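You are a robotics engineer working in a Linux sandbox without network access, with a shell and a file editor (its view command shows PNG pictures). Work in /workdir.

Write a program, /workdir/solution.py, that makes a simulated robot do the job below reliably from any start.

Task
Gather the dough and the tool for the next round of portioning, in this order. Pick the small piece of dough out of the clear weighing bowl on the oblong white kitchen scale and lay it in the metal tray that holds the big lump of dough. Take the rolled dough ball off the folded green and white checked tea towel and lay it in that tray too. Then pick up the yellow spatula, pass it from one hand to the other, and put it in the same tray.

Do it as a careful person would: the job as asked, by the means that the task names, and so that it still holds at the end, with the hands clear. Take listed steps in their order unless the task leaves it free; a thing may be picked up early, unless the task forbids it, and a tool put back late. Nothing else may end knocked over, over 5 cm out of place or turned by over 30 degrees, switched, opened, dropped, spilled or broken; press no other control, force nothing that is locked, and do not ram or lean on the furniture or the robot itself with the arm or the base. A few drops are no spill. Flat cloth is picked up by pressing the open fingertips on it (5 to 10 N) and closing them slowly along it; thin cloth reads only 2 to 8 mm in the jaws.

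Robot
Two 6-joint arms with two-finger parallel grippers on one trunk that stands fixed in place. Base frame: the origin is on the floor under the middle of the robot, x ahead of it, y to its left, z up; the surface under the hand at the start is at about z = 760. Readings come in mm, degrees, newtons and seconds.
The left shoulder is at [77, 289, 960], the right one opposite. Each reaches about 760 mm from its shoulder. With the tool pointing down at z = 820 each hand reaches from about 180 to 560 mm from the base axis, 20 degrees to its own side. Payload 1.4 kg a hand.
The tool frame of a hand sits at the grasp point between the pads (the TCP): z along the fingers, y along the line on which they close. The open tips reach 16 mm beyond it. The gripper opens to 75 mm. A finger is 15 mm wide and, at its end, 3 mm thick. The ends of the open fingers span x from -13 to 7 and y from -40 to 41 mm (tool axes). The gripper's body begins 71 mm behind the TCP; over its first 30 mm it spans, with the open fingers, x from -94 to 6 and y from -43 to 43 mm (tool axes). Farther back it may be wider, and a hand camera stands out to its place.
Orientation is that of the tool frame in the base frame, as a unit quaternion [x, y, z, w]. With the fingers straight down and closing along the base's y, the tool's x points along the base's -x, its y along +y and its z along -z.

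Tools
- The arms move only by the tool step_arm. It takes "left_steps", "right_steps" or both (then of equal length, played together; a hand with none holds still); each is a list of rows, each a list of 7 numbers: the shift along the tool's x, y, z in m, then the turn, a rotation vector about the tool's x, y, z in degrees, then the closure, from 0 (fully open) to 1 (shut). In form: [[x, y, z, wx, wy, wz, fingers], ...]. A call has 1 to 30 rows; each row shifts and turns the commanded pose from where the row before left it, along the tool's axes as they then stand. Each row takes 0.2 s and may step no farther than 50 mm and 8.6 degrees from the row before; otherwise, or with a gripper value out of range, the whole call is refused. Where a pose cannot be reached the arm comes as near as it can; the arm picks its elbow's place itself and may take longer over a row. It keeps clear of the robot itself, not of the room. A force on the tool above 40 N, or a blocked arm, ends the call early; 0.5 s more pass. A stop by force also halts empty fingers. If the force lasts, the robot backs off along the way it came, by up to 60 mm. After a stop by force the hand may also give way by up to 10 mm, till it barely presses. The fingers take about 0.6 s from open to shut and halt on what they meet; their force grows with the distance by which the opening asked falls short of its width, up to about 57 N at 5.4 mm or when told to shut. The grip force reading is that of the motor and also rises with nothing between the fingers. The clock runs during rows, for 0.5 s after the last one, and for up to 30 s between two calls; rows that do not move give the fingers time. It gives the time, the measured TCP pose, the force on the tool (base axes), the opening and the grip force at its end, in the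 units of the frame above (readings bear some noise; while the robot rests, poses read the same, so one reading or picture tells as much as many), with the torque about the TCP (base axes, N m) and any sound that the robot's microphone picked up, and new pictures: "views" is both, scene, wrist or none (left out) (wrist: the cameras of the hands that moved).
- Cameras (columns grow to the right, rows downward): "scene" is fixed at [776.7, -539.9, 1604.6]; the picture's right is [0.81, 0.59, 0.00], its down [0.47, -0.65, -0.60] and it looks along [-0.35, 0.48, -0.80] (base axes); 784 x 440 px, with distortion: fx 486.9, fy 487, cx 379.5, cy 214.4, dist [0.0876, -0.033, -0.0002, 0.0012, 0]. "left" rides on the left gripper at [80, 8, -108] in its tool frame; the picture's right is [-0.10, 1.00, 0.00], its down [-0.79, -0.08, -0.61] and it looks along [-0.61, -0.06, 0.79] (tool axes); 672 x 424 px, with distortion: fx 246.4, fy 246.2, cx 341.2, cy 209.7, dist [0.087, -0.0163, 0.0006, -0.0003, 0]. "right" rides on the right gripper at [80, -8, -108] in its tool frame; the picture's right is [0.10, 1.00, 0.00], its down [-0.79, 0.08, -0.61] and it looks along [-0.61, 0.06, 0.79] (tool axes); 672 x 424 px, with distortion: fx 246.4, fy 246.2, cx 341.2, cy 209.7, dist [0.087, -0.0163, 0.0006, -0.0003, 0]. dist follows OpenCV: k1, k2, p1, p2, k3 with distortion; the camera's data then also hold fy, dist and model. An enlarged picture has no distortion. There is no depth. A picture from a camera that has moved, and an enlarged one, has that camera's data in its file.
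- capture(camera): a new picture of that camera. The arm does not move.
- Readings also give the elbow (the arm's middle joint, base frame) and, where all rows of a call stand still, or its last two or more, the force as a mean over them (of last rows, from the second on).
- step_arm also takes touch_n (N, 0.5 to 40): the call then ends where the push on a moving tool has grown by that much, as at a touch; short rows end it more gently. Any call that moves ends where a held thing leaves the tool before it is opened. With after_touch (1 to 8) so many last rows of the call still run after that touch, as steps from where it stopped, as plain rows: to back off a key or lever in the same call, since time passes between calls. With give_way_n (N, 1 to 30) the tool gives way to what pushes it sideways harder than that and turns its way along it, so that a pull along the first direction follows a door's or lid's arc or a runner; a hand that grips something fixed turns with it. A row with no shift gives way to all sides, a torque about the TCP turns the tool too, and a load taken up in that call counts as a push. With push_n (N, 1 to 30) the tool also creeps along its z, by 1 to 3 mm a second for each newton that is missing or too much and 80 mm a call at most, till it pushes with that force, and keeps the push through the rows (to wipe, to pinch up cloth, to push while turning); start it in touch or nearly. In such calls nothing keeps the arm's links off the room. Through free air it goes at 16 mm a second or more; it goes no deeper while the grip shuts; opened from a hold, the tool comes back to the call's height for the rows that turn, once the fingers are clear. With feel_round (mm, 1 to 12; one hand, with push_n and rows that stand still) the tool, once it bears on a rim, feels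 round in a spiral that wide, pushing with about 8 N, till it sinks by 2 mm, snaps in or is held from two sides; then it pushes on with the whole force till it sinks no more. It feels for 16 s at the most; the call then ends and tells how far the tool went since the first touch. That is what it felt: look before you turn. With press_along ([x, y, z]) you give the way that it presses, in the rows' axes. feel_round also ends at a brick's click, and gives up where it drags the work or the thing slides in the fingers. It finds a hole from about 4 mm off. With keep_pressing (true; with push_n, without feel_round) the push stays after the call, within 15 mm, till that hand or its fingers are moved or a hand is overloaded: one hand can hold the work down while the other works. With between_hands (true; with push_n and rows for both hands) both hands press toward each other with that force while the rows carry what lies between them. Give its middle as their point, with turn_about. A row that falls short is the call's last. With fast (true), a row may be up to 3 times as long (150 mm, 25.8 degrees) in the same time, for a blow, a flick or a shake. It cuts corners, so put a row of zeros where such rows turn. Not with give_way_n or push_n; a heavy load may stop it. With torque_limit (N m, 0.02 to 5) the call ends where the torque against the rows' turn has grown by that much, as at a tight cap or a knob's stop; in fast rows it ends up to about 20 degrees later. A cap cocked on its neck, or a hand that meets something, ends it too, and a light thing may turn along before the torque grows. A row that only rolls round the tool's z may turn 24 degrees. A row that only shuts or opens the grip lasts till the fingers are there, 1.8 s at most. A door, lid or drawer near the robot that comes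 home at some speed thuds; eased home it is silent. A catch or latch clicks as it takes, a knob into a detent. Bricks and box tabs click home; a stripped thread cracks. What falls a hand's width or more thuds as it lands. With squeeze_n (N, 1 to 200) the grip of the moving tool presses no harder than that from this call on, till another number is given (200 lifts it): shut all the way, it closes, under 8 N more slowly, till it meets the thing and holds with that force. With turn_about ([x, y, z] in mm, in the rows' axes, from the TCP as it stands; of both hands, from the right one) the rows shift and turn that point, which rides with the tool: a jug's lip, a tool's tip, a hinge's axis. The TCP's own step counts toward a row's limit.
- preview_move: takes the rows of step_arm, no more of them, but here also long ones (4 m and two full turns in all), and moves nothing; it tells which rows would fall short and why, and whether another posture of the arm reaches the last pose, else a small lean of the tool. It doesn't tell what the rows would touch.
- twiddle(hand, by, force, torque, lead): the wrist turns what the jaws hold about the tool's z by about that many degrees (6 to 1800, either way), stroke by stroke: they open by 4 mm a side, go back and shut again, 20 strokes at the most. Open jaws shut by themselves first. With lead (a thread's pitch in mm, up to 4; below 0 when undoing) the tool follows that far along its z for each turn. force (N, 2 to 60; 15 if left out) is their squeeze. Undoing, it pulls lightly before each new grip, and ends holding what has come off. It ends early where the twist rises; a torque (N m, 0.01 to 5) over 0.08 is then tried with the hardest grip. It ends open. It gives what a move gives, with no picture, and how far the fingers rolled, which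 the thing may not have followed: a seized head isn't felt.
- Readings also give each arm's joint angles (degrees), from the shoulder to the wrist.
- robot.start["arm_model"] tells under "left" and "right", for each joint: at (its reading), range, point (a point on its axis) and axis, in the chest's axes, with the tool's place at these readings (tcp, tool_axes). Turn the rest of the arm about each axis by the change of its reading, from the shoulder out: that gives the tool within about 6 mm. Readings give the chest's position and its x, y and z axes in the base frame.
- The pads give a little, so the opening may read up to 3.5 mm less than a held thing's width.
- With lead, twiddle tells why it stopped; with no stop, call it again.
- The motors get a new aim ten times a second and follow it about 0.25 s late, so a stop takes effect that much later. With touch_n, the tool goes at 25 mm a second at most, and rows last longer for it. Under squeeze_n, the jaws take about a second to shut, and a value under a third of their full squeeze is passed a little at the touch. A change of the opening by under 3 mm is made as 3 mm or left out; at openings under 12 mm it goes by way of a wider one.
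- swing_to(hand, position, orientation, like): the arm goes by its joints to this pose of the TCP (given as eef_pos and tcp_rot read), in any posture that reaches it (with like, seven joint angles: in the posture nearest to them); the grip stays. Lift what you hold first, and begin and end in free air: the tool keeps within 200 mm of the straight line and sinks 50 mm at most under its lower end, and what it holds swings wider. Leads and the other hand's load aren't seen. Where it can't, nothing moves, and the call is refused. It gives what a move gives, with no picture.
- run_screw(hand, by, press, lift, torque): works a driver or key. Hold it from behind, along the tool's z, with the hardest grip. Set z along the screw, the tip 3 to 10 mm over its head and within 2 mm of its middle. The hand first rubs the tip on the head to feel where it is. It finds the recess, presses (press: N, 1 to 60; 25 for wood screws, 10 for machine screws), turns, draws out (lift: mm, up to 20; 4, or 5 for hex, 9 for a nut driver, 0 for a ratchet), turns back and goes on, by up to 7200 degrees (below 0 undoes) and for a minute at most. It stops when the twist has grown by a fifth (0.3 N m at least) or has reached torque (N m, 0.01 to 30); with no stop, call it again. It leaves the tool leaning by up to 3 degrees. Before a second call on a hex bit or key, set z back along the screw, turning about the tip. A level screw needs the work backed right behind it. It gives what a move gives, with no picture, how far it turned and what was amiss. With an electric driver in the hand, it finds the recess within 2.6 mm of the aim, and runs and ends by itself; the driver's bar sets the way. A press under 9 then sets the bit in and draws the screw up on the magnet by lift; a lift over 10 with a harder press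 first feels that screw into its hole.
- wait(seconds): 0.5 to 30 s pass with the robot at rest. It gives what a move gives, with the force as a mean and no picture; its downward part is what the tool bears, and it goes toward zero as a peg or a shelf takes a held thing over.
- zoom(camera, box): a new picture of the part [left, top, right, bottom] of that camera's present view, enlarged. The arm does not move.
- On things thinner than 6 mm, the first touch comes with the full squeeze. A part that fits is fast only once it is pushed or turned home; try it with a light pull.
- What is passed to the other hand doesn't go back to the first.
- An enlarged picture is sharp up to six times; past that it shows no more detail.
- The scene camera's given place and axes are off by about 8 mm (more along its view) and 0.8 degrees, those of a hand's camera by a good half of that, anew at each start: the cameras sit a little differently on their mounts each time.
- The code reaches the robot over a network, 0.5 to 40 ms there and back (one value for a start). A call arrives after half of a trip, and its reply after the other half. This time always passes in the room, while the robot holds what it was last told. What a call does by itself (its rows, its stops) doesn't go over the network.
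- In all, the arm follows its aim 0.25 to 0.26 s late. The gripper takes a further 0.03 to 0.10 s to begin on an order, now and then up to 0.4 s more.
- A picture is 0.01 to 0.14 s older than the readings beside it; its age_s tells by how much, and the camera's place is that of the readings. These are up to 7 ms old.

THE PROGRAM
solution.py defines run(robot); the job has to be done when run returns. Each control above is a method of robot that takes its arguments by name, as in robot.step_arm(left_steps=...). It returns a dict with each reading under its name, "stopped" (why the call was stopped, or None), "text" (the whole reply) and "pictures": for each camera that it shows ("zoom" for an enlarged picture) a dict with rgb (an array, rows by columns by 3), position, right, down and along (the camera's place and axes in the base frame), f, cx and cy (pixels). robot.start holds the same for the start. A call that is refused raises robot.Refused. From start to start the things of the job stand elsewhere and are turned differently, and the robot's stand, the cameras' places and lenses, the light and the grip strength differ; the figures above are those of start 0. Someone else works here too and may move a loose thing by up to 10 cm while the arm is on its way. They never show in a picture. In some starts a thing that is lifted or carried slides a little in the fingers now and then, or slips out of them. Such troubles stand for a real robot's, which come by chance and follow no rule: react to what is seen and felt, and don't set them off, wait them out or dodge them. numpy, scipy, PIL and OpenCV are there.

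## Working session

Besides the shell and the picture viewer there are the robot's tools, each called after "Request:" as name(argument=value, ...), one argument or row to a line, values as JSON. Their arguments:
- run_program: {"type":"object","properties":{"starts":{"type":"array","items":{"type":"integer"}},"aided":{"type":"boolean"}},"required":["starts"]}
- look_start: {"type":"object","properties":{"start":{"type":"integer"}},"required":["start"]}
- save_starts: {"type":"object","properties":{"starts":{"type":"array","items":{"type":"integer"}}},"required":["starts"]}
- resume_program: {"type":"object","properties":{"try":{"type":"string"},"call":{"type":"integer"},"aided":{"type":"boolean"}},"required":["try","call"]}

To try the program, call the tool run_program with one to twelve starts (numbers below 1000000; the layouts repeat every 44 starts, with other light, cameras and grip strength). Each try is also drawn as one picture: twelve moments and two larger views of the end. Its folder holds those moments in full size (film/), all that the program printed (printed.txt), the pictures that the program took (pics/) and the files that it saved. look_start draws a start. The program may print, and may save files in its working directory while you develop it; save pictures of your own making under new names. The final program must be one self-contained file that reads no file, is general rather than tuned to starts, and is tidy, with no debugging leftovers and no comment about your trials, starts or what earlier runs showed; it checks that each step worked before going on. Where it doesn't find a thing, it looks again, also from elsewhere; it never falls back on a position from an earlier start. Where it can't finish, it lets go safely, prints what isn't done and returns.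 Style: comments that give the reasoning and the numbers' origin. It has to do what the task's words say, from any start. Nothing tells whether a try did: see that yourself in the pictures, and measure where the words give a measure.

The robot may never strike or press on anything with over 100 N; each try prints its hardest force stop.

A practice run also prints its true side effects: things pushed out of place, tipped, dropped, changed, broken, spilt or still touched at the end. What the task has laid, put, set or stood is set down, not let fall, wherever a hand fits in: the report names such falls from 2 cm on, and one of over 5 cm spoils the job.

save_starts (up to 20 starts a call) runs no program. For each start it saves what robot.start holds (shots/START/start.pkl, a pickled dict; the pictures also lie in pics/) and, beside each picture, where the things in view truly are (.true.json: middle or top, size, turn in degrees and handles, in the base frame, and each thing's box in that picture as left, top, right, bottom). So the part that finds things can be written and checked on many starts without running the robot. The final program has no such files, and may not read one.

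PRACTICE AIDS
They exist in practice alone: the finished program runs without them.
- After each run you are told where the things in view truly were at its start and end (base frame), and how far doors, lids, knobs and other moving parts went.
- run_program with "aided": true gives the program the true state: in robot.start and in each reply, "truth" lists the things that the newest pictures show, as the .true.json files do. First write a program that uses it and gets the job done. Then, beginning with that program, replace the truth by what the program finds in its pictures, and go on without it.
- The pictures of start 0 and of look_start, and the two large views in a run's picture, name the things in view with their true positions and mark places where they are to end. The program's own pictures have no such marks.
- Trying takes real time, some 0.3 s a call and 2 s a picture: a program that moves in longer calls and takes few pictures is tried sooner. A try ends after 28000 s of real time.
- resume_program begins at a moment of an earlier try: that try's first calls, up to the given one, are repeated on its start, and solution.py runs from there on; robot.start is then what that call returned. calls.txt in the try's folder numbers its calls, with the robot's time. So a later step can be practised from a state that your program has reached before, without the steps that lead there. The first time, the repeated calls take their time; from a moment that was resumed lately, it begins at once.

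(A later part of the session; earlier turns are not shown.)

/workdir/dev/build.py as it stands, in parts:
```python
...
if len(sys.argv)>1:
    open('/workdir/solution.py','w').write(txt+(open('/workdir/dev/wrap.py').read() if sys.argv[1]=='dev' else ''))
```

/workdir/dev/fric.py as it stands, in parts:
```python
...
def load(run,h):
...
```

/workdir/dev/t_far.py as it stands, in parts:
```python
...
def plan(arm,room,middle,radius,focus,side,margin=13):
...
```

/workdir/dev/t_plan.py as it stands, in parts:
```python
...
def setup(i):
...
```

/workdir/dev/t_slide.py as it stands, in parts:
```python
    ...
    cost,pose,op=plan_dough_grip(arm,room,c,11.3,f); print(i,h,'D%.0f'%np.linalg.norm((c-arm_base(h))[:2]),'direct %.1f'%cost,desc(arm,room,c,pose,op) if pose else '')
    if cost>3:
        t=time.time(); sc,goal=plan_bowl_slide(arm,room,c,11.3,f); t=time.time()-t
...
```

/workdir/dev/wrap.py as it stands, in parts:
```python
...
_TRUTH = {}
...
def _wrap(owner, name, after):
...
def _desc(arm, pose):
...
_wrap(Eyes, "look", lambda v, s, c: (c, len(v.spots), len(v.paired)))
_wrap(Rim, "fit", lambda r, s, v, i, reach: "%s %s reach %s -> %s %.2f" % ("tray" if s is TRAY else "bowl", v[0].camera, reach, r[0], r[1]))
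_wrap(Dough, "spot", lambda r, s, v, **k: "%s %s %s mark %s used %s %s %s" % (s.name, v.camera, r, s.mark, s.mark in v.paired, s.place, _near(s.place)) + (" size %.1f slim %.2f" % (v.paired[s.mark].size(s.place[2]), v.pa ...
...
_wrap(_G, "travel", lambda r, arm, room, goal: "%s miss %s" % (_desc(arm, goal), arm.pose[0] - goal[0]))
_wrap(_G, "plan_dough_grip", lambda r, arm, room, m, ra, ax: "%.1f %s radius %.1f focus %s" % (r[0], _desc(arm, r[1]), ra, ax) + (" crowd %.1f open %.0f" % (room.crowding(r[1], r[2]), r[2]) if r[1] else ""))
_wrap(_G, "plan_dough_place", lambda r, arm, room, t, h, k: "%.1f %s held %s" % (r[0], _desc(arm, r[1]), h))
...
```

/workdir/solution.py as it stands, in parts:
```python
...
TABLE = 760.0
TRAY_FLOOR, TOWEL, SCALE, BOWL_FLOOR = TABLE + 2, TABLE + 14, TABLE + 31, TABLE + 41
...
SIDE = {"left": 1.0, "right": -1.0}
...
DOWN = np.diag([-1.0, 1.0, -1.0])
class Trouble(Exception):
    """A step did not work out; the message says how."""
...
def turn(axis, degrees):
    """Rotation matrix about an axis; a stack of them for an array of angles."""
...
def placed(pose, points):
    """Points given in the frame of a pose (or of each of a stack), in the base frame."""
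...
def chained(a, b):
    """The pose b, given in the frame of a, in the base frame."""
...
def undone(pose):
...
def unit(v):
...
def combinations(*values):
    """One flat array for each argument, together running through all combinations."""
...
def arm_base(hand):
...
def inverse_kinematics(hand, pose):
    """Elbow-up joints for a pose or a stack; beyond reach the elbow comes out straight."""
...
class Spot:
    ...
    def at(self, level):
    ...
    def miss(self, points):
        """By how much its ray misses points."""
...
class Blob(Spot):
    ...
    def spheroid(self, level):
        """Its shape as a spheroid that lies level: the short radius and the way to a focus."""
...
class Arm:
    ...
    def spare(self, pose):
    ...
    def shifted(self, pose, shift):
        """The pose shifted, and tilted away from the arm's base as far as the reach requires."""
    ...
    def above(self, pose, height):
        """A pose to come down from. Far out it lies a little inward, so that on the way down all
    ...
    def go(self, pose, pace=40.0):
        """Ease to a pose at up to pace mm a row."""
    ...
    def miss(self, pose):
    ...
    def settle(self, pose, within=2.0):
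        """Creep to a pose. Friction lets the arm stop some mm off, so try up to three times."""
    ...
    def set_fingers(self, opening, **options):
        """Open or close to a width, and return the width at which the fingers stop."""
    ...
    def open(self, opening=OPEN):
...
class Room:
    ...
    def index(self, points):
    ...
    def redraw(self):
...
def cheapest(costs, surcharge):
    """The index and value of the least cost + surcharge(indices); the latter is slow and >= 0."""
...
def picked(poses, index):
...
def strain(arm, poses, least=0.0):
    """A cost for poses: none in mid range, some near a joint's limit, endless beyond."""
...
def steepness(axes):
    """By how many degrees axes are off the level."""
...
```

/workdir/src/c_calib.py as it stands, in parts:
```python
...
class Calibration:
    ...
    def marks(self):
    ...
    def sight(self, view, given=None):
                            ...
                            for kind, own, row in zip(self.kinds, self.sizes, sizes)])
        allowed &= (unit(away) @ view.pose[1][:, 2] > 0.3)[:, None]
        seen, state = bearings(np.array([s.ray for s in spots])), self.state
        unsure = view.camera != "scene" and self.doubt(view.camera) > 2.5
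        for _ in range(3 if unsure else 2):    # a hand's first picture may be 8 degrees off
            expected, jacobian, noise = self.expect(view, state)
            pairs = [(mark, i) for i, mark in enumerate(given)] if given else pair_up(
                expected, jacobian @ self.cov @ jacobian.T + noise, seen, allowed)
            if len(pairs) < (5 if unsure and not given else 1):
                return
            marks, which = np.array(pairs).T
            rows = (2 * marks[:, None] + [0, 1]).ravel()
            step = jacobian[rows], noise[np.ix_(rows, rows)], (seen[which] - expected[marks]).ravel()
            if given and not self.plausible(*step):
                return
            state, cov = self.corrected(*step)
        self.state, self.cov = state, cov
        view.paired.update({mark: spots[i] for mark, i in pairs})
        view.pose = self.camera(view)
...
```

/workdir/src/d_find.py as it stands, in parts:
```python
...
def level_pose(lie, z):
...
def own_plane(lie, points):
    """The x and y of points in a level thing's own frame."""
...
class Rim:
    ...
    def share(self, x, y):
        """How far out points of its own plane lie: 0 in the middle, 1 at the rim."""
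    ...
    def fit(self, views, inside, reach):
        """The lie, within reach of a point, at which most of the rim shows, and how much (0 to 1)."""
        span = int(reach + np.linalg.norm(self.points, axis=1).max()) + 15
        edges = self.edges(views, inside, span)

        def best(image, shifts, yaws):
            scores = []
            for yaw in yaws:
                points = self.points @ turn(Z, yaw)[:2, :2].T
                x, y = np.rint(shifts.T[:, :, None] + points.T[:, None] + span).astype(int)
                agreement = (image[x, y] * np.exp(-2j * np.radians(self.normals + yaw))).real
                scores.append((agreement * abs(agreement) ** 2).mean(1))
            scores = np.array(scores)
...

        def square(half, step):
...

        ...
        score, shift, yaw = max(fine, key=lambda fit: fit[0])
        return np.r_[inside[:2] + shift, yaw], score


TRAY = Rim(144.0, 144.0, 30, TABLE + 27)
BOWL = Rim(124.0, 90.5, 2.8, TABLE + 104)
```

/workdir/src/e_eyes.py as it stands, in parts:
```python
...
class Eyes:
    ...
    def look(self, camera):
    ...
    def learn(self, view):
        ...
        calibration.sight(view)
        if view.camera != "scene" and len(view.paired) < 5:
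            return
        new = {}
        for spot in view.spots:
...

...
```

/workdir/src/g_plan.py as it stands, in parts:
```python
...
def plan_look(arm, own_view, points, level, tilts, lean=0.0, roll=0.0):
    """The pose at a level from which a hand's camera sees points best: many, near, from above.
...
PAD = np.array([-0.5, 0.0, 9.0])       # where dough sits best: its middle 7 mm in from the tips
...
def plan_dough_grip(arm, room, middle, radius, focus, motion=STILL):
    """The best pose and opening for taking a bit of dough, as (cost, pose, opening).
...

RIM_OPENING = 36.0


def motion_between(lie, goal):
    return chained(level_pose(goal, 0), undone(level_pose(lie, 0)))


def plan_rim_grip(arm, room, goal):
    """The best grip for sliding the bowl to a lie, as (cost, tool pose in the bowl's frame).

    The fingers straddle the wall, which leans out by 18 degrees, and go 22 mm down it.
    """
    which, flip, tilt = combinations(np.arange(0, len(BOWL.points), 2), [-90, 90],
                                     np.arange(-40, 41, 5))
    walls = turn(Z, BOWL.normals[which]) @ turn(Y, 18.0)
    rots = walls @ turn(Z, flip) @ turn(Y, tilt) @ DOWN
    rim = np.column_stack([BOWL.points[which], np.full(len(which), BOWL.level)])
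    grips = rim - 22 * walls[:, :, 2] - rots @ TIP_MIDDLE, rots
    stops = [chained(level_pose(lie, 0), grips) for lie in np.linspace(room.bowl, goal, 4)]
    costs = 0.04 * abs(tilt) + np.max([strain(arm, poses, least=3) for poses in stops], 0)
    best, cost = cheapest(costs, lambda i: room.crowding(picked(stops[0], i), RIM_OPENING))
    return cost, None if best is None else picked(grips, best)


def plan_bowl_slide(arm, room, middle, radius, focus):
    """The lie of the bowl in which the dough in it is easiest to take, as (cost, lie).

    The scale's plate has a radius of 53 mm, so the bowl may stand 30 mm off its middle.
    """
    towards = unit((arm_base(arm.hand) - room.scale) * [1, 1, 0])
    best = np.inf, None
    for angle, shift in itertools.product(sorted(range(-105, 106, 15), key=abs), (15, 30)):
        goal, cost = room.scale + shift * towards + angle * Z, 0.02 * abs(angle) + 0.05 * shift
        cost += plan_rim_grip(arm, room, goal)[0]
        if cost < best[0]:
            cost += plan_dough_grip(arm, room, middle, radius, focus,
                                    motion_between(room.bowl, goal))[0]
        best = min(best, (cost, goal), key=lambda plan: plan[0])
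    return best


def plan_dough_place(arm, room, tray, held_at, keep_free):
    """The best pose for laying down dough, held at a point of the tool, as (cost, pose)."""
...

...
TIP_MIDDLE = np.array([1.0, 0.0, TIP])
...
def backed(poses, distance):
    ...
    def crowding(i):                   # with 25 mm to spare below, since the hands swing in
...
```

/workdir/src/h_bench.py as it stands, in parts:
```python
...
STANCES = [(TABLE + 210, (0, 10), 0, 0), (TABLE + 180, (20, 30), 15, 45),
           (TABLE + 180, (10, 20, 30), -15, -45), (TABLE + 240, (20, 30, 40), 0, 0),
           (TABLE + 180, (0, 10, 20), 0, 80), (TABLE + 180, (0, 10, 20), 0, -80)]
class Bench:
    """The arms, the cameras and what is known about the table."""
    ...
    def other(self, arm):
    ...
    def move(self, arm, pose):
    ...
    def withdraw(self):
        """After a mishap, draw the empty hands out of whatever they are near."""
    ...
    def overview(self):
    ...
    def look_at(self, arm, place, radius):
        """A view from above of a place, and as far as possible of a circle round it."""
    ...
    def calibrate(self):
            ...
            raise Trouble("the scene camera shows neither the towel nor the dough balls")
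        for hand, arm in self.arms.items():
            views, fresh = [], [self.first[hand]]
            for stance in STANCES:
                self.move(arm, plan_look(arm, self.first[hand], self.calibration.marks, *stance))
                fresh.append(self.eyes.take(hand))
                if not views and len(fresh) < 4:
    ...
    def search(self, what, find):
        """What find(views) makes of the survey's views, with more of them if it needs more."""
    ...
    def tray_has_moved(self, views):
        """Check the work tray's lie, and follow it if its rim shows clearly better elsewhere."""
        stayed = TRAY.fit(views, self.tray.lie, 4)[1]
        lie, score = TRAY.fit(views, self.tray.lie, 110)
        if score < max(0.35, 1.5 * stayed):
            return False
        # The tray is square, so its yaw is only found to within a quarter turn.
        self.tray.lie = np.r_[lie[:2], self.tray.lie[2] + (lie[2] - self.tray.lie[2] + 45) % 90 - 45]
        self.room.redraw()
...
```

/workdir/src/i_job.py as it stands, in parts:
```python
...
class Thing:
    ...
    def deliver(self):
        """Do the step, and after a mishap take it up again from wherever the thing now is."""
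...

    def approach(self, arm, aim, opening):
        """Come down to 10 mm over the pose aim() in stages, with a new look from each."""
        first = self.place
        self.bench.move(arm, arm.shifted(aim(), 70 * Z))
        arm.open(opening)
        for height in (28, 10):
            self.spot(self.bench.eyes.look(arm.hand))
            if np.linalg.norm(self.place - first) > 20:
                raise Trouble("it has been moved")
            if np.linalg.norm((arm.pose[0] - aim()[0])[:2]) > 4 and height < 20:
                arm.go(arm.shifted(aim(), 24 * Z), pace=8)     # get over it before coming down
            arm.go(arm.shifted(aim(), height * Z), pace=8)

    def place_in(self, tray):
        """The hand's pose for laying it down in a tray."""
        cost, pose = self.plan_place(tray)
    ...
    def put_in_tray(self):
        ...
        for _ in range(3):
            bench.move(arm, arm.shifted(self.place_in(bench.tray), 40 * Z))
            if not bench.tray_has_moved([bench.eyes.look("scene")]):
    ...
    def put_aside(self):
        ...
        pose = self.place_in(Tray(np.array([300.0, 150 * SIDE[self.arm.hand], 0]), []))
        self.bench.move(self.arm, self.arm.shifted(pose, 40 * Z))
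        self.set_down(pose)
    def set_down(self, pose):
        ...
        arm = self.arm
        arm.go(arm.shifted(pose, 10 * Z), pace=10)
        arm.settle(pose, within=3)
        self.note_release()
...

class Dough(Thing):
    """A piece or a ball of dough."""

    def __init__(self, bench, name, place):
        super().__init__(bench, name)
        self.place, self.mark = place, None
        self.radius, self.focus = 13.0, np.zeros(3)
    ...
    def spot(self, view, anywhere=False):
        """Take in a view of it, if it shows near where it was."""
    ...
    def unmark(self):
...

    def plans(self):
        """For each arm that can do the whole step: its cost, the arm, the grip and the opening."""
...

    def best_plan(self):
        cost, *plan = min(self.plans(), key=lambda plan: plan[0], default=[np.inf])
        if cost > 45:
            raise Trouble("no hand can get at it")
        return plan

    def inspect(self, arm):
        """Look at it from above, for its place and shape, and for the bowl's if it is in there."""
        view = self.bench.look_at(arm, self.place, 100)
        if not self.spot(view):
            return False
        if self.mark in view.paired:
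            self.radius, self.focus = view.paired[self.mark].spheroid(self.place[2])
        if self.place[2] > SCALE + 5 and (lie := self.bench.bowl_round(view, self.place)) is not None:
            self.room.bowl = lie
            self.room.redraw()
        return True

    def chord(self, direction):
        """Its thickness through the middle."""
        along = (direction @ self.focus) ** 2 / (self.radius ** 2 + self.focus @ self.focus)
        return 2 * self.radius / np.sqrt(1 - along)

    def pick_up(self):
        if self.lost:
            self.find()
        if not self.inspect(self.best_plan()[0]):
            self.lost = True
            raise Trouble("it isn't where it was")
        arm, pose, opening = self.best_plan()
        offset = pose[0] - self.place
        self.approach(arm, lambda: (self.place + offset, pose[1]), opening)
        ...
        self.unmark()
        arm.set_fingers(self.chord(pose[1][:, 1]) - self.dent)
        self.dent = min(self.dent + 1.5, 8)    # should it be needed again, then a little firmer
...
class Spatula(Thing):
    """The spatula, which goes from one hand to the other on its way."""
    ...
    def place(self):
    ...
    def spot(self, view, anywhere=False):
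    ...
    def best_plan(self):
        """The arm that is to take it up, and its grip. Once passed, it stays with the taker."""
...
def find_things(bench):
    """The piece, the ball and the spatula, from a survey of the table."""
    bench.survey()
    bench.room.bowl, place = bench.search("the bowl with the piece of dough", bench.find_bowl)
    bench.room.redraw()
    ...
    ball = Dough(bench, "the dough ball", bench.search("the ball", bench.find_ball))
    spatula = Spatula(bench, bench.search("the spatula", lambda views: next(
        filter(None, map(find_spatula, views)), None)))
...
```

View /workdir/dev/m1.png

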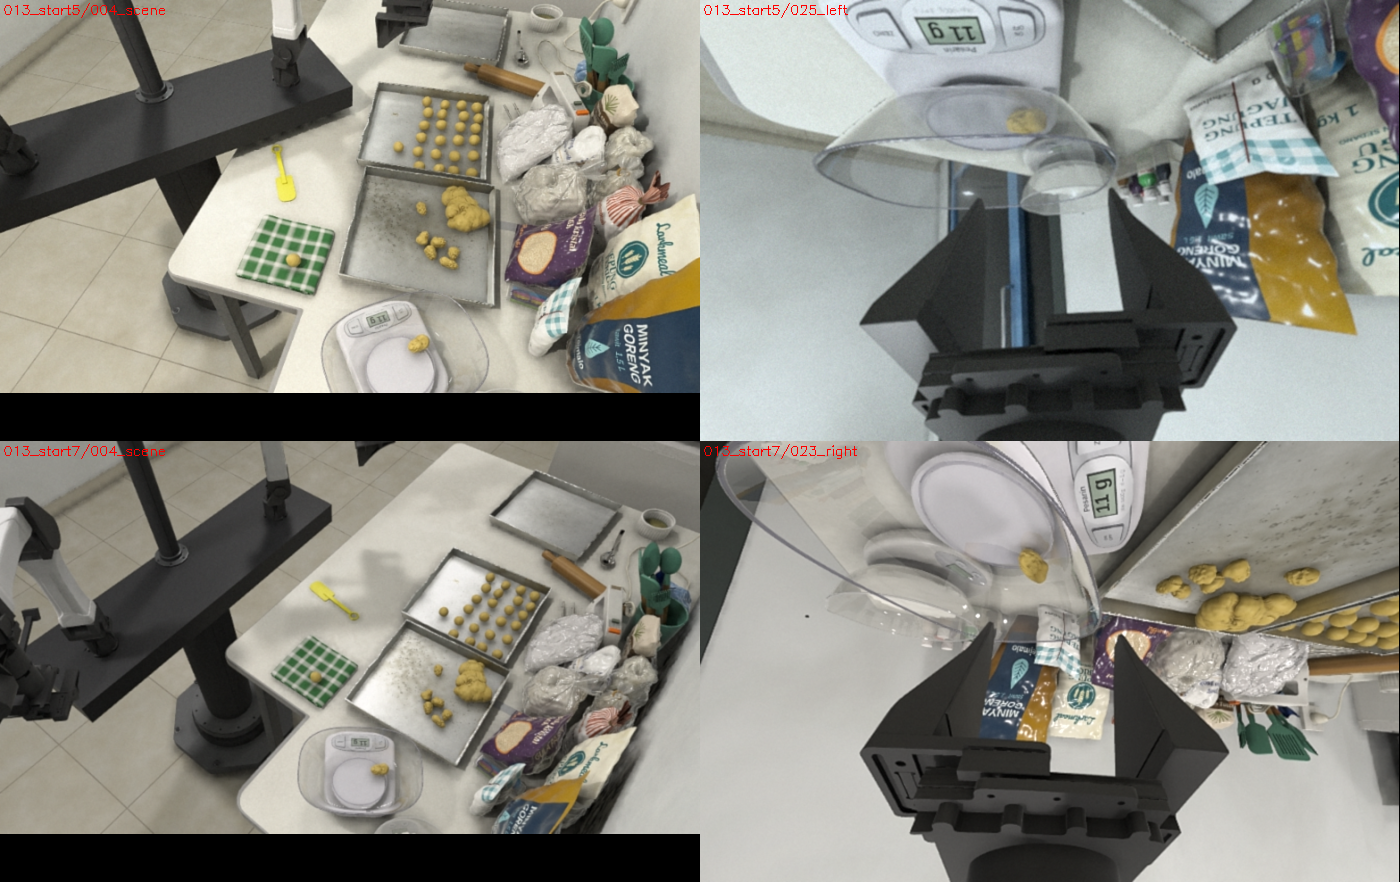

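```bash
cd /workdir; python - <<'E'
def sub(f, a, b):
    s=open(f).read(); assert s.count(a)==1, (f,a,s.count(a)); open(f,'w').write(s.replace(a,b))
def cut(f, a, b, new):
    s=open(f).read(); i=s.index(a); j=s.index(b,i); open(f,'w').write(s[:i]+new+s[j:])
cut('src/g_plan.py','RIM_OPENING = 36.0','def plan_dough_place','''RIM_OPENING = 36.0


def motion_between(lie, goal):
    return chained(level_pose(goal, 0), undone(level_pose(lie, 0)))


def drawn_in(arm, room, yaw):
    """The bowl's lie 30 mm nearer to an arm. It still stands firm: the plate's radius is 53."""
    return np.r_[room.scale[:2] + 30 * unit(arm_base(arm.hand)[:2] - room.scale[:2]), yaw]


def plan_bowl_turn(arm, room, *dough):
    """The lie of the bowl, drawn in and turned, that makes dough easiest to take: (cost, lie)."""
    best = np.inf, None
    for angle in sorted(range(-105, 106, 15), key=abs):
        lie, cost = drawn_in(arm, room, room.scale[2] + angle), 0.03 * abs(angle)
        if cost < best[0]:
            cost += plan_dough_grip(arm, room, *dough, motion_between(room.bowl, lie))[0]
        best = min(best, (cost, lie), key=lambda plan: plan[0])
    return best


def plan_stroke(arm, room, goal):
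    """How to slide the bowl by its rim as far as one grip allows on the way to a lie.

    It is turned while drawn in, where more of the rim is within reach. Returns the tool's pose
    in the bowl's frame and the lies to go through.
    """
    corners = [drawn_in(arm, room, lie[2]) for lie in (room.bowl, goal)]
    way = [room.bowl]
    for corner in corners * int(abs(goal[2] - room.bowl[2]) > 10) + [goal]:
        parts = int(np.ceil(np.linalg.norm(corner - way[-1]) / 16))
        way += list(np.linspace(way[-1], corner, parts + 1)[1:])
    # The fingers straddle the wall, which leans out by 18 degrees, and go 22 mm down it.
    which, flip, tilt = combinations(np.arange(0, len(BOWL.points), 2), [-90, 90],
                                     np.arange(-45, 46, 5))
    walls = turn(Z, BOWL.normals[which]) @ turn(Y, 18.0)
    rots = walls @ turn(Z, flip) @ turn(Y, tilt) @ DOWN
    rim = np.column_stack([BOWL.points[which], np.full(len(which), BOWL.level)])
    grips = rim - 22 * walls[:, :, 2] - rots @ TIP_MIDDLE, rots
    strains = np.maximum.accumulate(
        [strain(arm, chained(level_pose(lie, 0), grips)) for lie in way])
    covered = np.minimum(np.linalg.norm(np.diff(way, axis=0), axis=1).cumsum(), 200)
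    costs = strains[1:] + 0.04 * abs(tilt) + 0.2 * (200 - covered[:, None])
    poses = chained(level_pose(room.bowl, 0), grips)
    best, _ = cheapest(costs.min(0), lambda i: room.crowding(picked(poses, i), RIM_OPENING))
    if best is None:
        raise Trouble("the bowl's rim is out of reach")
    return picked(grips, best), way[1:costs[:, best].argmin() + 2]


''')
sub('src/d_find.py','''        return np.r_[inside[:2] + shift, yaw], score
''','''        return np.r_[inside[:2] + shift, yaw], score

    def follow(self, views, lie, reach):
        """Fit it near a lie. Of the yaws that look alike, this gives the nearest."""
        found, score = self.fit(views, lie, reach)
        found[2] -= self.period * round((found[2] - lie[2]) / self.period)
        return found, score
''')
cut('src/h_bench.py','        stayed = TRAY.fit','        self.room.redraw()\n        return True','''        stayed = TRAY.fit(views, self.tray.lie, 4)[1]
        lie, score = TRAY.follow(views, self.tray.lie, 110)
        if score < max(0.35, 1.5 * stayed):
            return False
        self.tray.lie = lie
''')
sub('src/h_bench.py','''        for hand, arm in self.arms.items():
            views, fresh = [], [self.first[hand]]
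            for stance in STANCES:
                self.move(arm, plan_look(arm, self.first[hand], self.calibration.marks, *stance))
''','''        # Balls that merge in the scene's picture are worth a look too. The hand that is nearer
        # goes first, and finds more landmarks for the other.
        dough = [spot.at(TRAY_FLOOR) for spot in self.views[0].spots if spot.kind == "dough"]
        for hand in sorted(SIDE, key=lambda hand: -SIDE[hand] * self.calibration.marks[:, 1].mean()):
            arm, views, fresh = self.arms[hand], [], [self.first[hand]]
            for stance in STANCES:
                sights = np.vstack([self.calibration.marks, *dough])
                self.move(arm, plan_look(arm, self.first[hand], sights, *stance))
''')
sub('src/c_calib.py','''            if len(pairs) < (5 if unsure and not given else 1):
                return
''','''            # Until a hand's errors are known, balls and checks have to be five to be told
            # apart. The spatula's ends can't be mistaken, so they count three each.
            proof = sum(1 if spots[i].kind in ("dough", "check") else 3 for _, i in pairs)
            if proof < (5 if unsure and not given else 1):
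                return
''')
sub('src/e_eyes.py','''        if view.camera != "scene" and len(view.paired) < 5:
            return''','''        if view.camera != "scene" and len(view.paired) < 2:
            return''')
cut('src/i_job.py','    def approach(self','    def place_in','''    def approach(self, arm, aim, opening):
        """Come to 28 mm over the pose aim(), the nearest from which the fingers hide nothing."""
        first = self.place
        self.bench.move(arm, arm.above(aim(), 70))
        for stage in range(3):
            self.spot(self.bench.eyes.look(arm.hand))
            if np.linalg.norm(self.place - first) > 20:
                raise Trouble("it has been moved")
            if not stage:
                arm.open(opening)
            elif arm.miss(arm.above(aim(), 28)) < 6:
                break
            arm.go(arm.above(aim(), 28), pace=10)

''')
sub('src/i_job.py','bench.move(arm, arm.shifted(self.place_in(bench.tray), 40 * Z))','bench.move(arm, arm.above(self.place_in(bench.tray), 40))')
sub('src/i_job.py','self.bench.move(self.arm, self.arm.shifted(pose, 40 * Z))','self.bench.move(self.arm, self.arm.above(pose, 40))')
sub('src/i_job.py','''        arm.go(arm.shifted(pose, 10 * Z), pace=10)
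        arm.settle(pose, within=3)''','''        arm.settle(pose, within=3)''')
sub('src/i_job.py','''class Dough(Thing):''','''class Bowl:
    """The weighing bowl. It is slid nearer if the piece is out of reach, and back afterwards."""

    def __init__(self, bench, lie):
        self.bench, self.room = bench, bench.room
        self.touched = False           # till then, wherever it stands is its place
        self.note(lie)

    @property
    def arm(self):
        return self.bench.arms["left" if self.room.scale[1] > 0 else "right"]

    def note(self, lie):
        self.room.bowl = lie
        self.room.scale = self.room.scale if self.touched else lie
        self.room.redraw()

    def holds(self, point):
        return point[2] > SCALE + 5 and BOWL.share(*own_plane(self.room.bowl, point)) < 0.9

    def is_at(self, lie):
        return np.linalg.norm(self.room.bowl[:2] - lie[:2]) < 12 and abs(self.room.bowl - lie)[2] < 9

    def inspect(self):
        """Find its rim again, from high up: at a flat angle small errors distort it too much."""
        bench, arm, lie = self.bench, self.arm, self.room.bowl
        rim = np.column_stack([BOWL.points, np.zeros(len(BOWL.points))])[::4]
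        bench.move(arm, plan_look(arm, bench.first[arm.hand], placed(level_pose(lie, BOWL.level), rim),
                                  TABLE + 290, range(0, 41, 10)))
        views = [bench.eyes.look(arm.hand), bench.overview()]
        fits = [BOWL.follow([view], lie, 45) for view in views]
        lie, score = max(fits, key=lambda fit: fit[1])
        if score > 0.3:
            self.note(lie)

    def slide(self, goal):
        """Bring it to a lie in strokes. Half the usual squeeze is plenty for its 2 N of friction."""
        arm, self.touched = self.arm, True
        for _ in range(5):
            if self.is_at(goal):
                return
            grip, way = plan_stroke(arm, self.room, goal)
            start = level_pose(self.room.bowl, 0)
            self.bench.move(arm, backed(chained(start, grip), 45))
            arm.open(RIM_OPENING)
            arm.settle(chained(start, grip), within=4)
            arm.set_fingers(0, squeeze_n=25)
            grip = chained(undone(start), arm.pose)
            for lie in way:
                arm.go(chained(level_pose(lie, 0), grip), pace=10)
            arm.open(RIM_OPENING)
            arm.go(backed(arm.pose, 45), pace=15)
            self.note(way[-1])
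            self.inspect()
        if not self.is_at(goal):
            raise Trouble("the bowl doesn't follow the hand")


class Dough(Thing):''')
sub('src/i_job.py','''    def __init__(self, bench, name, place):
        super().__init__(bench, name)
        self.place, self.mark = place, None''','''    def __init__(self, bench, name, place, bowl):
        super().__init__(bench, name)
        self.place, self.bowl, self.mark = place, bowl, None''')
cut('src/i_job.py','    def plans(self):','    def chord','''    def best_plan(self):
        """The cost of the whole step with the better arm, that arm, its grip and its opening."""
        plans = []
        for arm in self.bench.arms.values():
            cost, pose, opening = plan_dough_grip(arm, self.room, self.place, self.radius, self.focus)
            cost += plan_dough_place(arm, self.room, self.bench.tray, PAD, self.keep_free)[0]
            plans.append((cost, arm, pose, opening))
        return min(plans, key=lambda plan: plan[0])

    def inspect(self):
        """Look at it from above, for its place and shape."""
        view = self.bench.look_at(self.best_plan()[1], self.place, 100)
        if not self.spot(view):
            self.lost = True
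            raise Trouble("it isn't where it was")
        if self.mark in view.paired:
            self.radius, self.focus = view.paired[self.mark].spheroid(self.place[2])

    def bring_near(self):
        """Slide the bowl, if that makes the grip clearly easier."""
        arm, before, shape = self.bowl.arm, self.room.bowl, (self.place, self.radius, self.focus)
        direct = plan_dough_grip(arm, self.room, *shape)[0]
        if direct > 5 and (plan := plan_bowl_turn(arm, self.room, *shape))[0] + 3 < direct:
            self.unmark()
            self.bowl.slide(plan[1])
            self.place = placed(motion_between(before, self.room.bowl), self.place[None])[0]
            self.inspect()

''')
cut('src/i_job.py','        if not self.inspect(self.best_plan()[0]):','        offset = pose[0]','''        self.inspect()
        if self.bowl.holds(self.place):
            self.bowl.inspect()
            self.bring_near()
            self.bowl.touched = True
        cost, arm, pose, opening = self.best_plan()
        if cost > 45:
            raise Trouble("no hand can get at it")
''')
sub('src/i_job.py','''        arm.set_fingers(self.chord(pose[1][:, 1]) - self.dent)''','''        # Held askew, it turns between the pads and gets narrower.
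        arm.set_fingers(1.5 * self.radius + 0.25 * self.chord(pose[1][:, 1]) - self.dent)''')
cut('src/i_job.py','    bench.room.bowl, place = bench.search','    spatula = Spatula(bench','''    lie, place = bench.search("the bowl with the piece of dough", bench.find_bowl)
    bowl = Bowl(bench, lie)
    piece = Dough(bench, "the piece of dough", place, bowl)
    ball = Dough(bench, "the dough ball", bench.search("the ball", bench.find_ball), bowl)
''')
sub('dev/wrap.py','''_wrap(Rim, "fit", lambda r, s, v, i, reach: "%s %s reach %s -> %s %.2f" % ("tray" if s is TRAY else "bowl", v[0].camera, reach, r[0], r[1]))''',
'''def _bowl():
    return [(t["name"], t["centre"], t.get("yaw")) for n, t in _TRUTH.items() if n != "dough" and "bowl" in n and "weigh" in n]
_wrap(Rim, "fit", lambda r, s, v, i, reach: "%s %s reach %s -> %s %.2f %s" % ("tray" if s is TRAY else "bowl", v[0].camera, reach, r[0], r[1], _bowl() if s is BOWL else ""))
_wrap(_G, "plan_stroke", lambda r, arm, room, goal: "%s from %s to %s goal %s" % (_desc(arm, chained(level_pose(room.bowl, 0), r[0])), room.bowl, r[1][-1], goal))
_wrap(_G, "plan_bowl_turn", lambda r, *a: "%.1f %s" % r)''')
sub('dev/wrap.py','lambda r, arm, room, m, ra, ax: "%.1f %s radius','lambda r, arm, room, m, ra, ax, mo=None: "%.1f (moved)" % r[0] if mo else "%.1f %s radius')
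E
cat > dev/exp3.py <<'E'

def _run(robot):
    bench = Bench(robot); piece, ball, spatula = find_things(bench)
    try:
        piece.deliver()
        piece.bowl.inspect(); piece.bowl.slide(bench.room.scale)
    except Trouble as t: print(t)
    bench.withdraw()
E
python dev/build.py dev; cat dev/exp3.py >> solution.py; python - <<'E'
import json
print([ (t['name'],t.get('centre'),t.get('size'),t.get('yaw')) for t in json.load(open('/workdir/shots/7/pics/000_scene.true.json'))['things'] if not t['name'].startswith('dough b')])
E
cd dev; sed -i 's/^    if cost>3:/    if 0:/' t_slide.py; cat > t_stroke.py <<'E'
from t_plan import *
np.set_printoptions(precision=1)
for i in map(int,sys.argv[1:]):
    s,T,R,t0,a,arms,room=setup(i); c=np.array(T['dough piece']['centre']); h=min(SIDE,key=lambda h:np.linalg.norm(c-arm_base(h))); f=R@[12.5,11,0]; arm=arms[h]
    t=time.time(); cost,goal=plan_bowl_turn(arm,room,c,11.3,f); print(i,'%.1f'%cost,goal-room.scale,'%.0fs'%(time.time()-t))
    for g in (goal,room.scale):
        for _ in range(4):
            if np.linalg.norm(room.bowl-g)<8: break
            grip,way=plan_stroke(arm,room,g); p=chained(level_pose(room.bowl,0),grip)
            print('    ',way[-1]-room.scale,'tilt %.0f'%(90-steepness(grip[1][:,2])),'crowd %.1f'%room.crowding(p,RIM_OPENING),inverse_kinematics(h,p).round(),inverse_kinematics(h,chained(level_pose(way[-1],0),grip)).round(),'back',arm.spare(backed(p,45)).round()); room.bowl=way[-1]; room.redraw()
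E
python t_stroke.py 4 25 17 7 5
```

```text
[('dough piece', [743.0, -136.0, 812.0], None, None), ('work tray', None, [263.0, 262.0], -86.0), ('spatula', [351.0, 207.0, 763.0], [184.0, 41.0, 8.0], 172.0), ('work tray', [708.0, 119.0, 774.0], [292.0, 291.0, 28.0], -86.0), ('folded tea towel', [455.0, -5.0, 768.0], [158.0, 164.0, 17.0], -90.0), ('scale zero button', [632.0, -128.0, 787.0], None, None)]
4 3.1 [-29.8   3.8  75. ] 2s
     [-29.8   3.8  75. ] tilt 35 crowd 0.0 [ -4.  39.  83.  41. -30. -92.] [-24.  63.  41.  46.  17.  -6.] back 18.0
     [0. 0. 0.] tilt 35 crowd 0.0 [-24.  63.  41.  46.  17.  -6.] [ -4.  39.  83.  41. -30. -92.] back 23.0
25 4.2 [-29.2   7.   60. ] 4s
     [-29.2   7.   60. ] tilt 48 crowd 0.0 [-2. 61. 52. 19. -2. 23.] [-23.  56.  57.  54.  46.  97.] back 40.0
     [0. 0. 0.] tilt 48 crowd 0.0 [-23.  56.  57.  54.  46.  97.] [-2. 61. 52. 19. -2. 23.] back 10.0
17 4.0 [-29.8   3.6 105. ] 5s
     [-29.8   3.6  75. ] tilt 43 crowd 0.0 [ -1.  55.  57.  54. -41. -97.] [-22.  65.  41.  32.  14. -11.] back 12.0
     [-29.8   3.6 105. ] tilt 18 crowd 0.0 [ -7.  46.  71.  45.  -1. -92.] [-16.  55.  55.  56.  11. -54.] back 21.0
     [-29.8   3.6  30. ] tilt 43 crowd 0.0 [-15.  47.  72.  49.  42.  99.] [  9.  60.  50.  28. -15.  11.] back 9.0
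     [0. 0. 0.] tilt 19 crowd 0.0 [-20.  58.  48.  56.   6. -57.] [-11.  50.  63.  50.  -6. -94.] back 21.0
7 6.4 [-29.5  -5.4 105. ] 4s
     [-29.5  -5.4  75. ] tilt 43 crowd 0.0 [ 18.  54.  59.  52. -41. -94.] [-6. 63. 45. 31. 17. -8.] back 14.0
     [-29.5  -5.4 105. ] tilt 18 crowd 0.0 [ 10.  51.  62.  49.  -1. -92.] [  2.  61.  43.  61.  11. -55.] back 21.0
     [-29.5  -5.4  30. ] tilt 48 crowd 0.0 [ -4.  68.  39.  28.  15. -10.] [ 16.  49.  70.  45. -46. -93.] back 30.0
     [0. 0. 0.] tilt 18 crowd 0.0 [ -3.  62.  41.  63.  11. -53.] [  6.  51.  62.  49.  -0. -91.] back 11.0
5 6.1 [-29.5   5.2  90. ] 4s
     [-29.5   5.2  45. ] tilt 48 crowd 0.0 [-0. 72. 31. 30.  4. 29.] [-15.  57.  56.  42.  42.  80.] back 27.0
     [-29.5   5.2  90. ] tilt 35 crowd 0.0 [ -3.  62.  41.  58. -30. -89.] [-18.  58.  51.  36.  -0. -34.] back 14.0
     [-29.5   5.2  30. ] tilt 43 crowd 0.0 [-21.  60.  51.  27.  11. -15.] [ -1.  63.  42.  53. -38. -84.] back 36.0
     [0. 0. 0.] tilt 48 crowd 0.0 [-12.  56.  59.  35.  39.  72.] [-3. 68. 38. 27. 14. 37.] back 36.0
```

Request:
run_program(
  starts=[4,5,7],
  aided=true,
)

```text
start 4: the program ran to its end; ended at 165 s after 67 calls; force stops 0; side effects: none; picture: runs/017_start4/film.png
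truly, at the start (base frame, mm): dough piece middle [693.0, -336.0, 812.0]; work tray top [658.0, -81.0, 763.0], turned -86.0 degrees; dough ball middle [430.0, -230.0, 786.0]; spatula middle [326.0, 31.0, 763.0], turned 159.0 degrees; work tray middle [658.0, -81.0, 774.0], turned -86.0 degrees; folded tea towel middle [405.0, -205.0, 768.0], turned -90.0 degrees; dough ball middle [564.0, 147.0, 773.0]; scale zero button middle [582.0, -329.0, 787.0], slid to -0.0 (shut 0.0, open 2.0); dough ball middle [612.0, 144.0, 774.0]; dough ball middle [611.0, 195.0, 772.0]; dough ball middle [624.0, 97.0, 774.0]; dough ball middle [611.0, 239.0, 774.0]; scale power button middle [654.0, -277.0, 787.0], slid to -0.0 (shut 0.0, open 2.0); tray of dough balls middle [616.0, 225.0, 774.0], turned -87.0 degrees; dough ball middle [654.0, 148.0, 772.0]; dough ball middle [612.0, 291.0, 773.0]
truly, at the end (base frame, mm): dough piece middle [620.0, -143.0, 773.0]; work tray top [658.0, -81.0, 763.0], turned -86.0 degrees; dough ball middle [430.0, -230.0, 786.0]; spatula middle [326.0, 31.0, 763.0], turned 159.0 degrees; work tray middle [658.0, -81.0, 774.0], turned -86.0 degrees; folded tea towel middle [405.0, -205.0, 768.0], turned -90.0 degrees
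truly, parts that move: scale zero button slides from 0 (shut) to 2 (open) mm: -0 at the start, -0 to -0 on the way, -0 at the end; scale power button slides from 0 (shut) to 2 (open) mm: -0 at the start, -0 to -0 on the way, -0 at the end; round scale tare button slides from 0 (shut) to 2 (open) mm: -0 at the start, -0 to -0 on the way, -0 at the end; round scale power button slides from 0 (shut) to 2 (open) mm: -0 at the start, -0 to -0 on the way, -0 at the end
the piece of dough: it isn't in the right hand any more

start 5: the program ran to its end; ended at 192 s after 66 calls; force stops 0; side effects: none; picture: runs/017_start5/film.png
truly, at the start (base frame, mm): dough piece middle [763.0, 218.0, 812.0]; work tray top [558.0, 373.0, 763.0], turned -41.0 degrees; dough ball middle [502.0, 106.0, 786.0]; spatula middle [255.0, 189.0, 763.0], turned -15.0 degrees; work tray middle [558.0, 373.0, 774.0], turned -41.0 degrees; dough ball middle [330.0, 468.0, 773.0]; dough ball middle [407.0, 474.0, 774.0]; dough ball middle [366.0, 499.0, 774.0]; dough ball middle [329.0, 535.0, 772.0]; dough ball middle [393.0, 532.0, 772.0]; dough ball middle [438.0, 510.0, 773.0]; dough ball middle [299.0, 566.0, 774.0]; tray of dough balls middle [311.0, 560.0, 774.0], turned -42.0 degrees; dough piece middle [510.0, 410.0, 770.0]; dough ball middle [361.0, 568.0, 773.0]; folded tea towel middle [467.0, 106.0, 768.0], turned -45.0 degrees
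truly, at the end (base frame, mm): dough piece middle [763.0, 218.0, 812.0]; work tray top [558.0, 373.0, 763.0], turned -41.0 degrees; dough ball middle [502.0, 106.0, 786.0]; spatula middle [255.0, 189.0, 763.0], turned -15.0 degrees; work tray middle [558.0, 373.0, 774.0], turned -41.0 degrees; dough ball middle [330.0, 468.0, 773.0]; dough ball middle [329.0, 535.0, 772.0]; dough ball middle [299.0, 566.0, 774.0]; dough ball middle [366.0, 499.0, 774.0]; tray of dough balls middle [311.0, 560.0, 774.0], turned -42.0 degrees; dough ball middle [263.0, 603.0, 773.0]; dough ball middle [224.0, 625.0, 774.0]; dough ball middle [318.0, 605.0, 773.0]; dough ball middle [361.0, 568.0, 773.0]; dough ball middle [285.0, 630.0, 772.0]; dough ball middle [407.0, 474.0, 774.0]
truly, parts that move: scale zero button slides from 0 (shut) to 2 (open) mm: -0 at the start, -0 to -0 on the way, -0 at the end; scale power button slides from 0 (shut) to 2 (open) mm: -0 at the start, -0 to -0 on the way, -0 at the end; round scale tare button slides from 0 (shut) to 2 (open) mm: -0 at the start, -0 to -0 on the way, -0 at the end; round scale power button slides from 0 (shut) to 2 (open) mm: -0 at the start, -0 to -0 on the way, -0 at the end
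the piece of dough: it isn't where it was
the piece of dough: it isn't where it was
the piece of dough: it isn't where it was
the piece of dough: it isn't where it was
the piece of dough: it isn't where it was
the piece of dough: it isn't where it was
the piece of dough: it isn't where it was
the piece of dough: it isn't where it was
the piece of dough didn't get into the tray in 8 attempts

start 7: the program ran to its end; ended at 475 s after 184 calls; force stops 0; side effects: none; picture: runs/017_start7/film.png
truly, at the start (base frame, mm): dough piece middle [743.0, -136.0, 812.0]; work tray top [708.0, 119.0, 763.0], turned -86.0 degrees; dough ball middle [480.0, -30.0, 786.0]; spatula middle [351.0, 207.0, 763.0], turned 172.0 degrees; work tray middle [708.0, 119.0, 774.0], turned -86.0 degrees; folded tea towel middle [455.0, -5.0, 768.0], turned -90.0 degrees; scale zero button middle [632.0, -128.0, 787.0], slid to -0.0 (shut 0.0, open 2.0); dough ball middle [614.0, 348.0, 773.0]
truly, at the end (base frame, mm): dough piece middle [678.0, 25.0, 771.0]; work tray top [708.0, 119.0, 763.0], turned -86.0 degrees; dough ball middle [480.0, -30.0, 786.0]; spatula middle [351.0, 207.0, 763.0], turned 172.0 degrees; work tray middle [708.0, 119.0, 774.0], turned -86.0 degrees
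truly, parts that move: scale zero button slides from 0 (shut) to 2 (open) mm: -0 at the start, -0 to 1.5 on the way, -0 at the end; scale power button slides from 0 (shut) to 2 (open) mm: -0 at the start, -0 to -0 on the way, -0 at the end; round scale tare button slides from 0 (shut) to 2 (open) mm: -0 at the start, -0 to -0 on the way, -0 at the end; round scale power button slides from 0 (shut) to 2 (open) mm: -0 at the start, -0 to -0 on the way, -0 at the end
the piece of dough: it isn't in the right hand any more
the piece of dough: the right hand is held up 28 mm short
the piece of dough: it isn't in the right hand any more
the piece of dough: it isn't in the right hand any more
```

```bash
cd /workdir; python dev/show.py 017_start4 15 70 | grep -v "(moved)" | cut -c1-175
```

```text
15 travel right [371.3 -82. 940. ] tilt 18 q [37. 21. 84. 62. -15. -47.] miss [1.3 -0. -1.3]
16 fit tray scene reach 125 -> [659. -72. 3.5] 0.83 (2.1s)
16 fit tray scene reach 125 -> [616.7 216.1 4. ] 0.73 (2.0s)
16 fit bowl scene reach 85 -> [672.2 -369.4 36.5] 0.68 [('weighing bowl', [672.0, -379.0, 833.0], -144.0)] (1.5s)
16 plan_pass left give [1. -0. 12.5] take [54.4 -0. -7.9] meet [400. 60. 895.] (3.7s)
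16 plan_dough_grip inf radius 13.0 focus [0. 0. 0.]
16 plan_dough_place 5.6 left [608.6 17.9 784.1] tilt 35 q [-28. 70. 44. 30. 1. -1.] held [-0.5 0. 9. ]
16 plan_dough_grip 2.9 right [690. -326.1 823.7] tilt 36 q [-4. 70. 36. 38. -1. -11.] radius 13.0 focus [0. 0. 0.] crowd 0.0 open 40
16 plan_dough_place 1.8 right [618.7 -135.5 784.9] tilt 25 q [15. 69. 42. 44. 1. -1.] held [-0.5 0. 9. ]
17 travel right [680. -300. 925.] tilt 40 q [-1. 59. 36. 45. 1. -1.] miss [-0.3 0.7 0.2]
18 spot piece right True mark 50 used True [694.6 -328.3 813.5] err [1.6 7.7 1.5] size 15.1 slim 1.58
19 travel right [543. -429.4 1050. ] tilt 30 q [-16. 40. 36. 74. 1. -1.] miss [0. -1.4 0.3]
21 travel right [223. -463. 1020.] tilt 0 q [-47. 2. 94. 85. 0. -0.] miss [-0.4 0.6 1.2]
22 fit bowl right reach 45 -> [680.2 -373.4 36.5] 0.63 [('weighing bowl', [672.0, -379.0, 833.0], -144.0)]
22 fit bowl scene reach 45 -> [673.2 -369.4 37. ] 0.68 [('weighing bowl', [672.0, -379.0, 833.0], -144.0)]
22 plan_dough_grip 5.8 right [689.4 -328.5 824. ] tilt 36 q [-5. 69. 37. 37. 3. -7.] radius 12.0 focus [-11.9 -10.5 0. ] crowd 0.8 open 48
22 plan_bowl_turn 2.8 [643.4 -366. 52. ] (1.9s)
22 plan_dough_grip inf radius 12.0 focus [-11.9 -10.5 0. ]
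22 plan_dough_place 5.6 left [608.6 17.9 784.1] tilt 35 q [-28. 70. 45. 30. 1. -1.] held [-0.5 0. 9. ]
22 plan_dough_grip 5.8 right [689.4 -328.5 824. ] tilt 36 q [-5. 69. 37. 37. 3. -7.] radius 12.0 focus [-11.9 -10.5 0. ] crowd 0.8 open 48
22 plan_dough_place 2.6 right [618.7 -135.5 784.9] tilt 25 q [15. 69. 44. 42. 1. -1.] held [-0.5 0. 9. ]
23 travel right [668.5 -327.6 894. ] tilt 36 q [-5. 59. 41. 43. 3. -7.] miss [-0.1 -2.8 0.5]
24 spot piece right True mark 50 used True [695.8 -327.5 813.8] err [2.8 8.5 1.8] size 14.3 slim 1.53
27 spot piece right True mark 50 used True [695.4 -326.7 814.3] err [2.4 9.3 2.3] size 7.9 slim 4.12
28 settle right miss [0.3 0.6 0.4] rot [0.2 0.2 0.1]
31 follow_grip False [2.4 -0. 11.7]
34 travel right [223. -463. 1020.] tilt 0 q [-47. 1. 94. 85. 0. 0.] miss [-1. 1.9 0.1]
35 withdraw
36 spot piece scene True mark None used False [699.4 -325.5 813.5] err [6.4 13.5 0.5]
36 plan_dough_grip inf radius 12.0 focus [-11.9 -10.5 0. ]
36 plan_dough_place 5.6 left [608.6 17.9 784.1] tilt 35 q [-28. 69. 46. 29. 1. -1.] held [-0.5 0. 9. ]
36 plan_dough_grip 6.2 right [694.2 -325.8 824. ] tilt 36 q [-4. 71. 33. 39. 3. -7.] radius 12.0 focus [-11.9 -10.5 0. ] crowd 0.8 open 48
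36 plan_dough_place 2.6 right [618.7 -135.5 784.9] tilt 25 q [15. 68. 44. 42. 1. -1.] held [-0.5 0. 9. ]
37 travel right [637.8 -350.6 925. ] tilt 30 q [-6. 59. 31. 59. 1. -1.] miss [1.7 -0.9 0.4]
38 spot piece right True mark 51 used True [696.1 -327.9 813.5] err [3.1 11.1 0.5] size 12.3 slim 2.04
39 travel right [552.4 -386.8 1050. ] tilt 30 q [-11. 40. 36. 74. 1. -1.] miss [-1.1 0.5 6.4]
41 travel right [223. -463. 1020.] tilt 0 q [-47. 2. 94. 85. 0. 0.] miss [-1.7 -0.3 0.6]
42 fit bowl right reach 45 -> [680.2 -367.4 37.5] 0.67 [('weighing bowl', [673.0, -376.0, 833.0], -144.0)]
42 fit bowl scene reach 45 -> [673.2 -367.4 36.5] 0.68 [('weighing bowl', [673.0, -376.0, 833.0], -144.0)]
42 plan_dough_grip 2.7 right [690.6 -327.2 821.8] tilt 36 q [-3. 70. 36. 38. -2. -5.] radius 8.6 focus [23.1 0.6 0. ] crowd 0.9 open 33
42 plan_dough_grip inf radius 8.6 focus [23.1 0.6 0. ]
42 plan_dough_place 5.6 left [608.6 17.9 784.1] tilt 35 q [-28. 69. 46. 29. 1. -1.] held [-0.5 0. 9. ]
42 plan_dough_grip 2.7 right [690.6 -327.2 821.8] tilt 36 q [-3. 70. 36. 38. -2. -5.] radius 8.6 focus [23.1 0.6 0. ] crowd 0.9 open 33
42 plan_dough_place 2.6 right [618.7 -135.5 784.9] tilt 25 q [15. 68. 45. 42. 1. -1.] held [-0.5 0. 9. ]
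43 travel right [669.6 -326.3 891.8] tilt 36 q [-3. 60. 40. 44. -2. -5.] miss [-0. -2. 1.4]
44 spot piece right True mark 51 used True [696.2 -329. 813.1] err [3.2 10. 0.1] size 12.3 slim 1.90
47 spot piece right False mark 51 used False [696.2 -329. 813.1] err [3.2 10. 0.1]
49 settle right miss [0. 0.6 1.4] rot [0.1 -0.3 0.2]
52 follow_grip True [2. 0. 11.6]
52 plan_dough_place 1.5 right [630. -154.7 788. ] tilt 30 q [13. 63. 55. 32. 1. -1.] held [2. 0. 11.6]
55 travel right [620.3 -157.2 828. ] tilt 30 q [13. 57. 57. 35. 1. -1.] miss [-0.4 -1.1 -0.5]
56 fit tray scene reach 4 -> [660. -73. 3.5] 0.73
56 fit tray scene reach 110 -> [660. -73. 3.5] 0.73 (1.7s)
57 follow_grip True [2. 0. 11.6]
57 plan_dough_place 1.0 right [619.8 -135.2 788.3] tilt 25 q [15. 68. 43. 43. 1. -1.] held [2. 0. 11.6]
58 settle right miss [-0.9 -1.6 -1. ] rot [0.3 -0.3 -0.1]
63 spot piece right True mark 52 used True [622. -134.5 773.5] err [2. 8.5 0.5] size 13.4 slim 2.26
63 deliver piece done (12.0s)
64 travel right [552.4 -386.8 1050. ] tilt 30 q [-11. 40. 36. 74. 1. -1.] miss [-0.7 0.8 2.8]
66 travel right [223. -463. 1020.] tilt 0 q [-47. 2. 94. 85. 0. 0.] miss [-1.7 -0.5 -0.2]
67 fit bowl right reach 45 -> [678.2 -370.4 38. ] 0.68 [('weighing bowl', [673.0, -377.0, 833.0], -144.0)]
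67 fit bowl scene reach 45 -> [673.2 -367.4 36. ] 0.69 [('weighing bowl', [673.0, -377.0, 833.0], -144.0)]
67 withdraw
67 cpu 30.490713878
```

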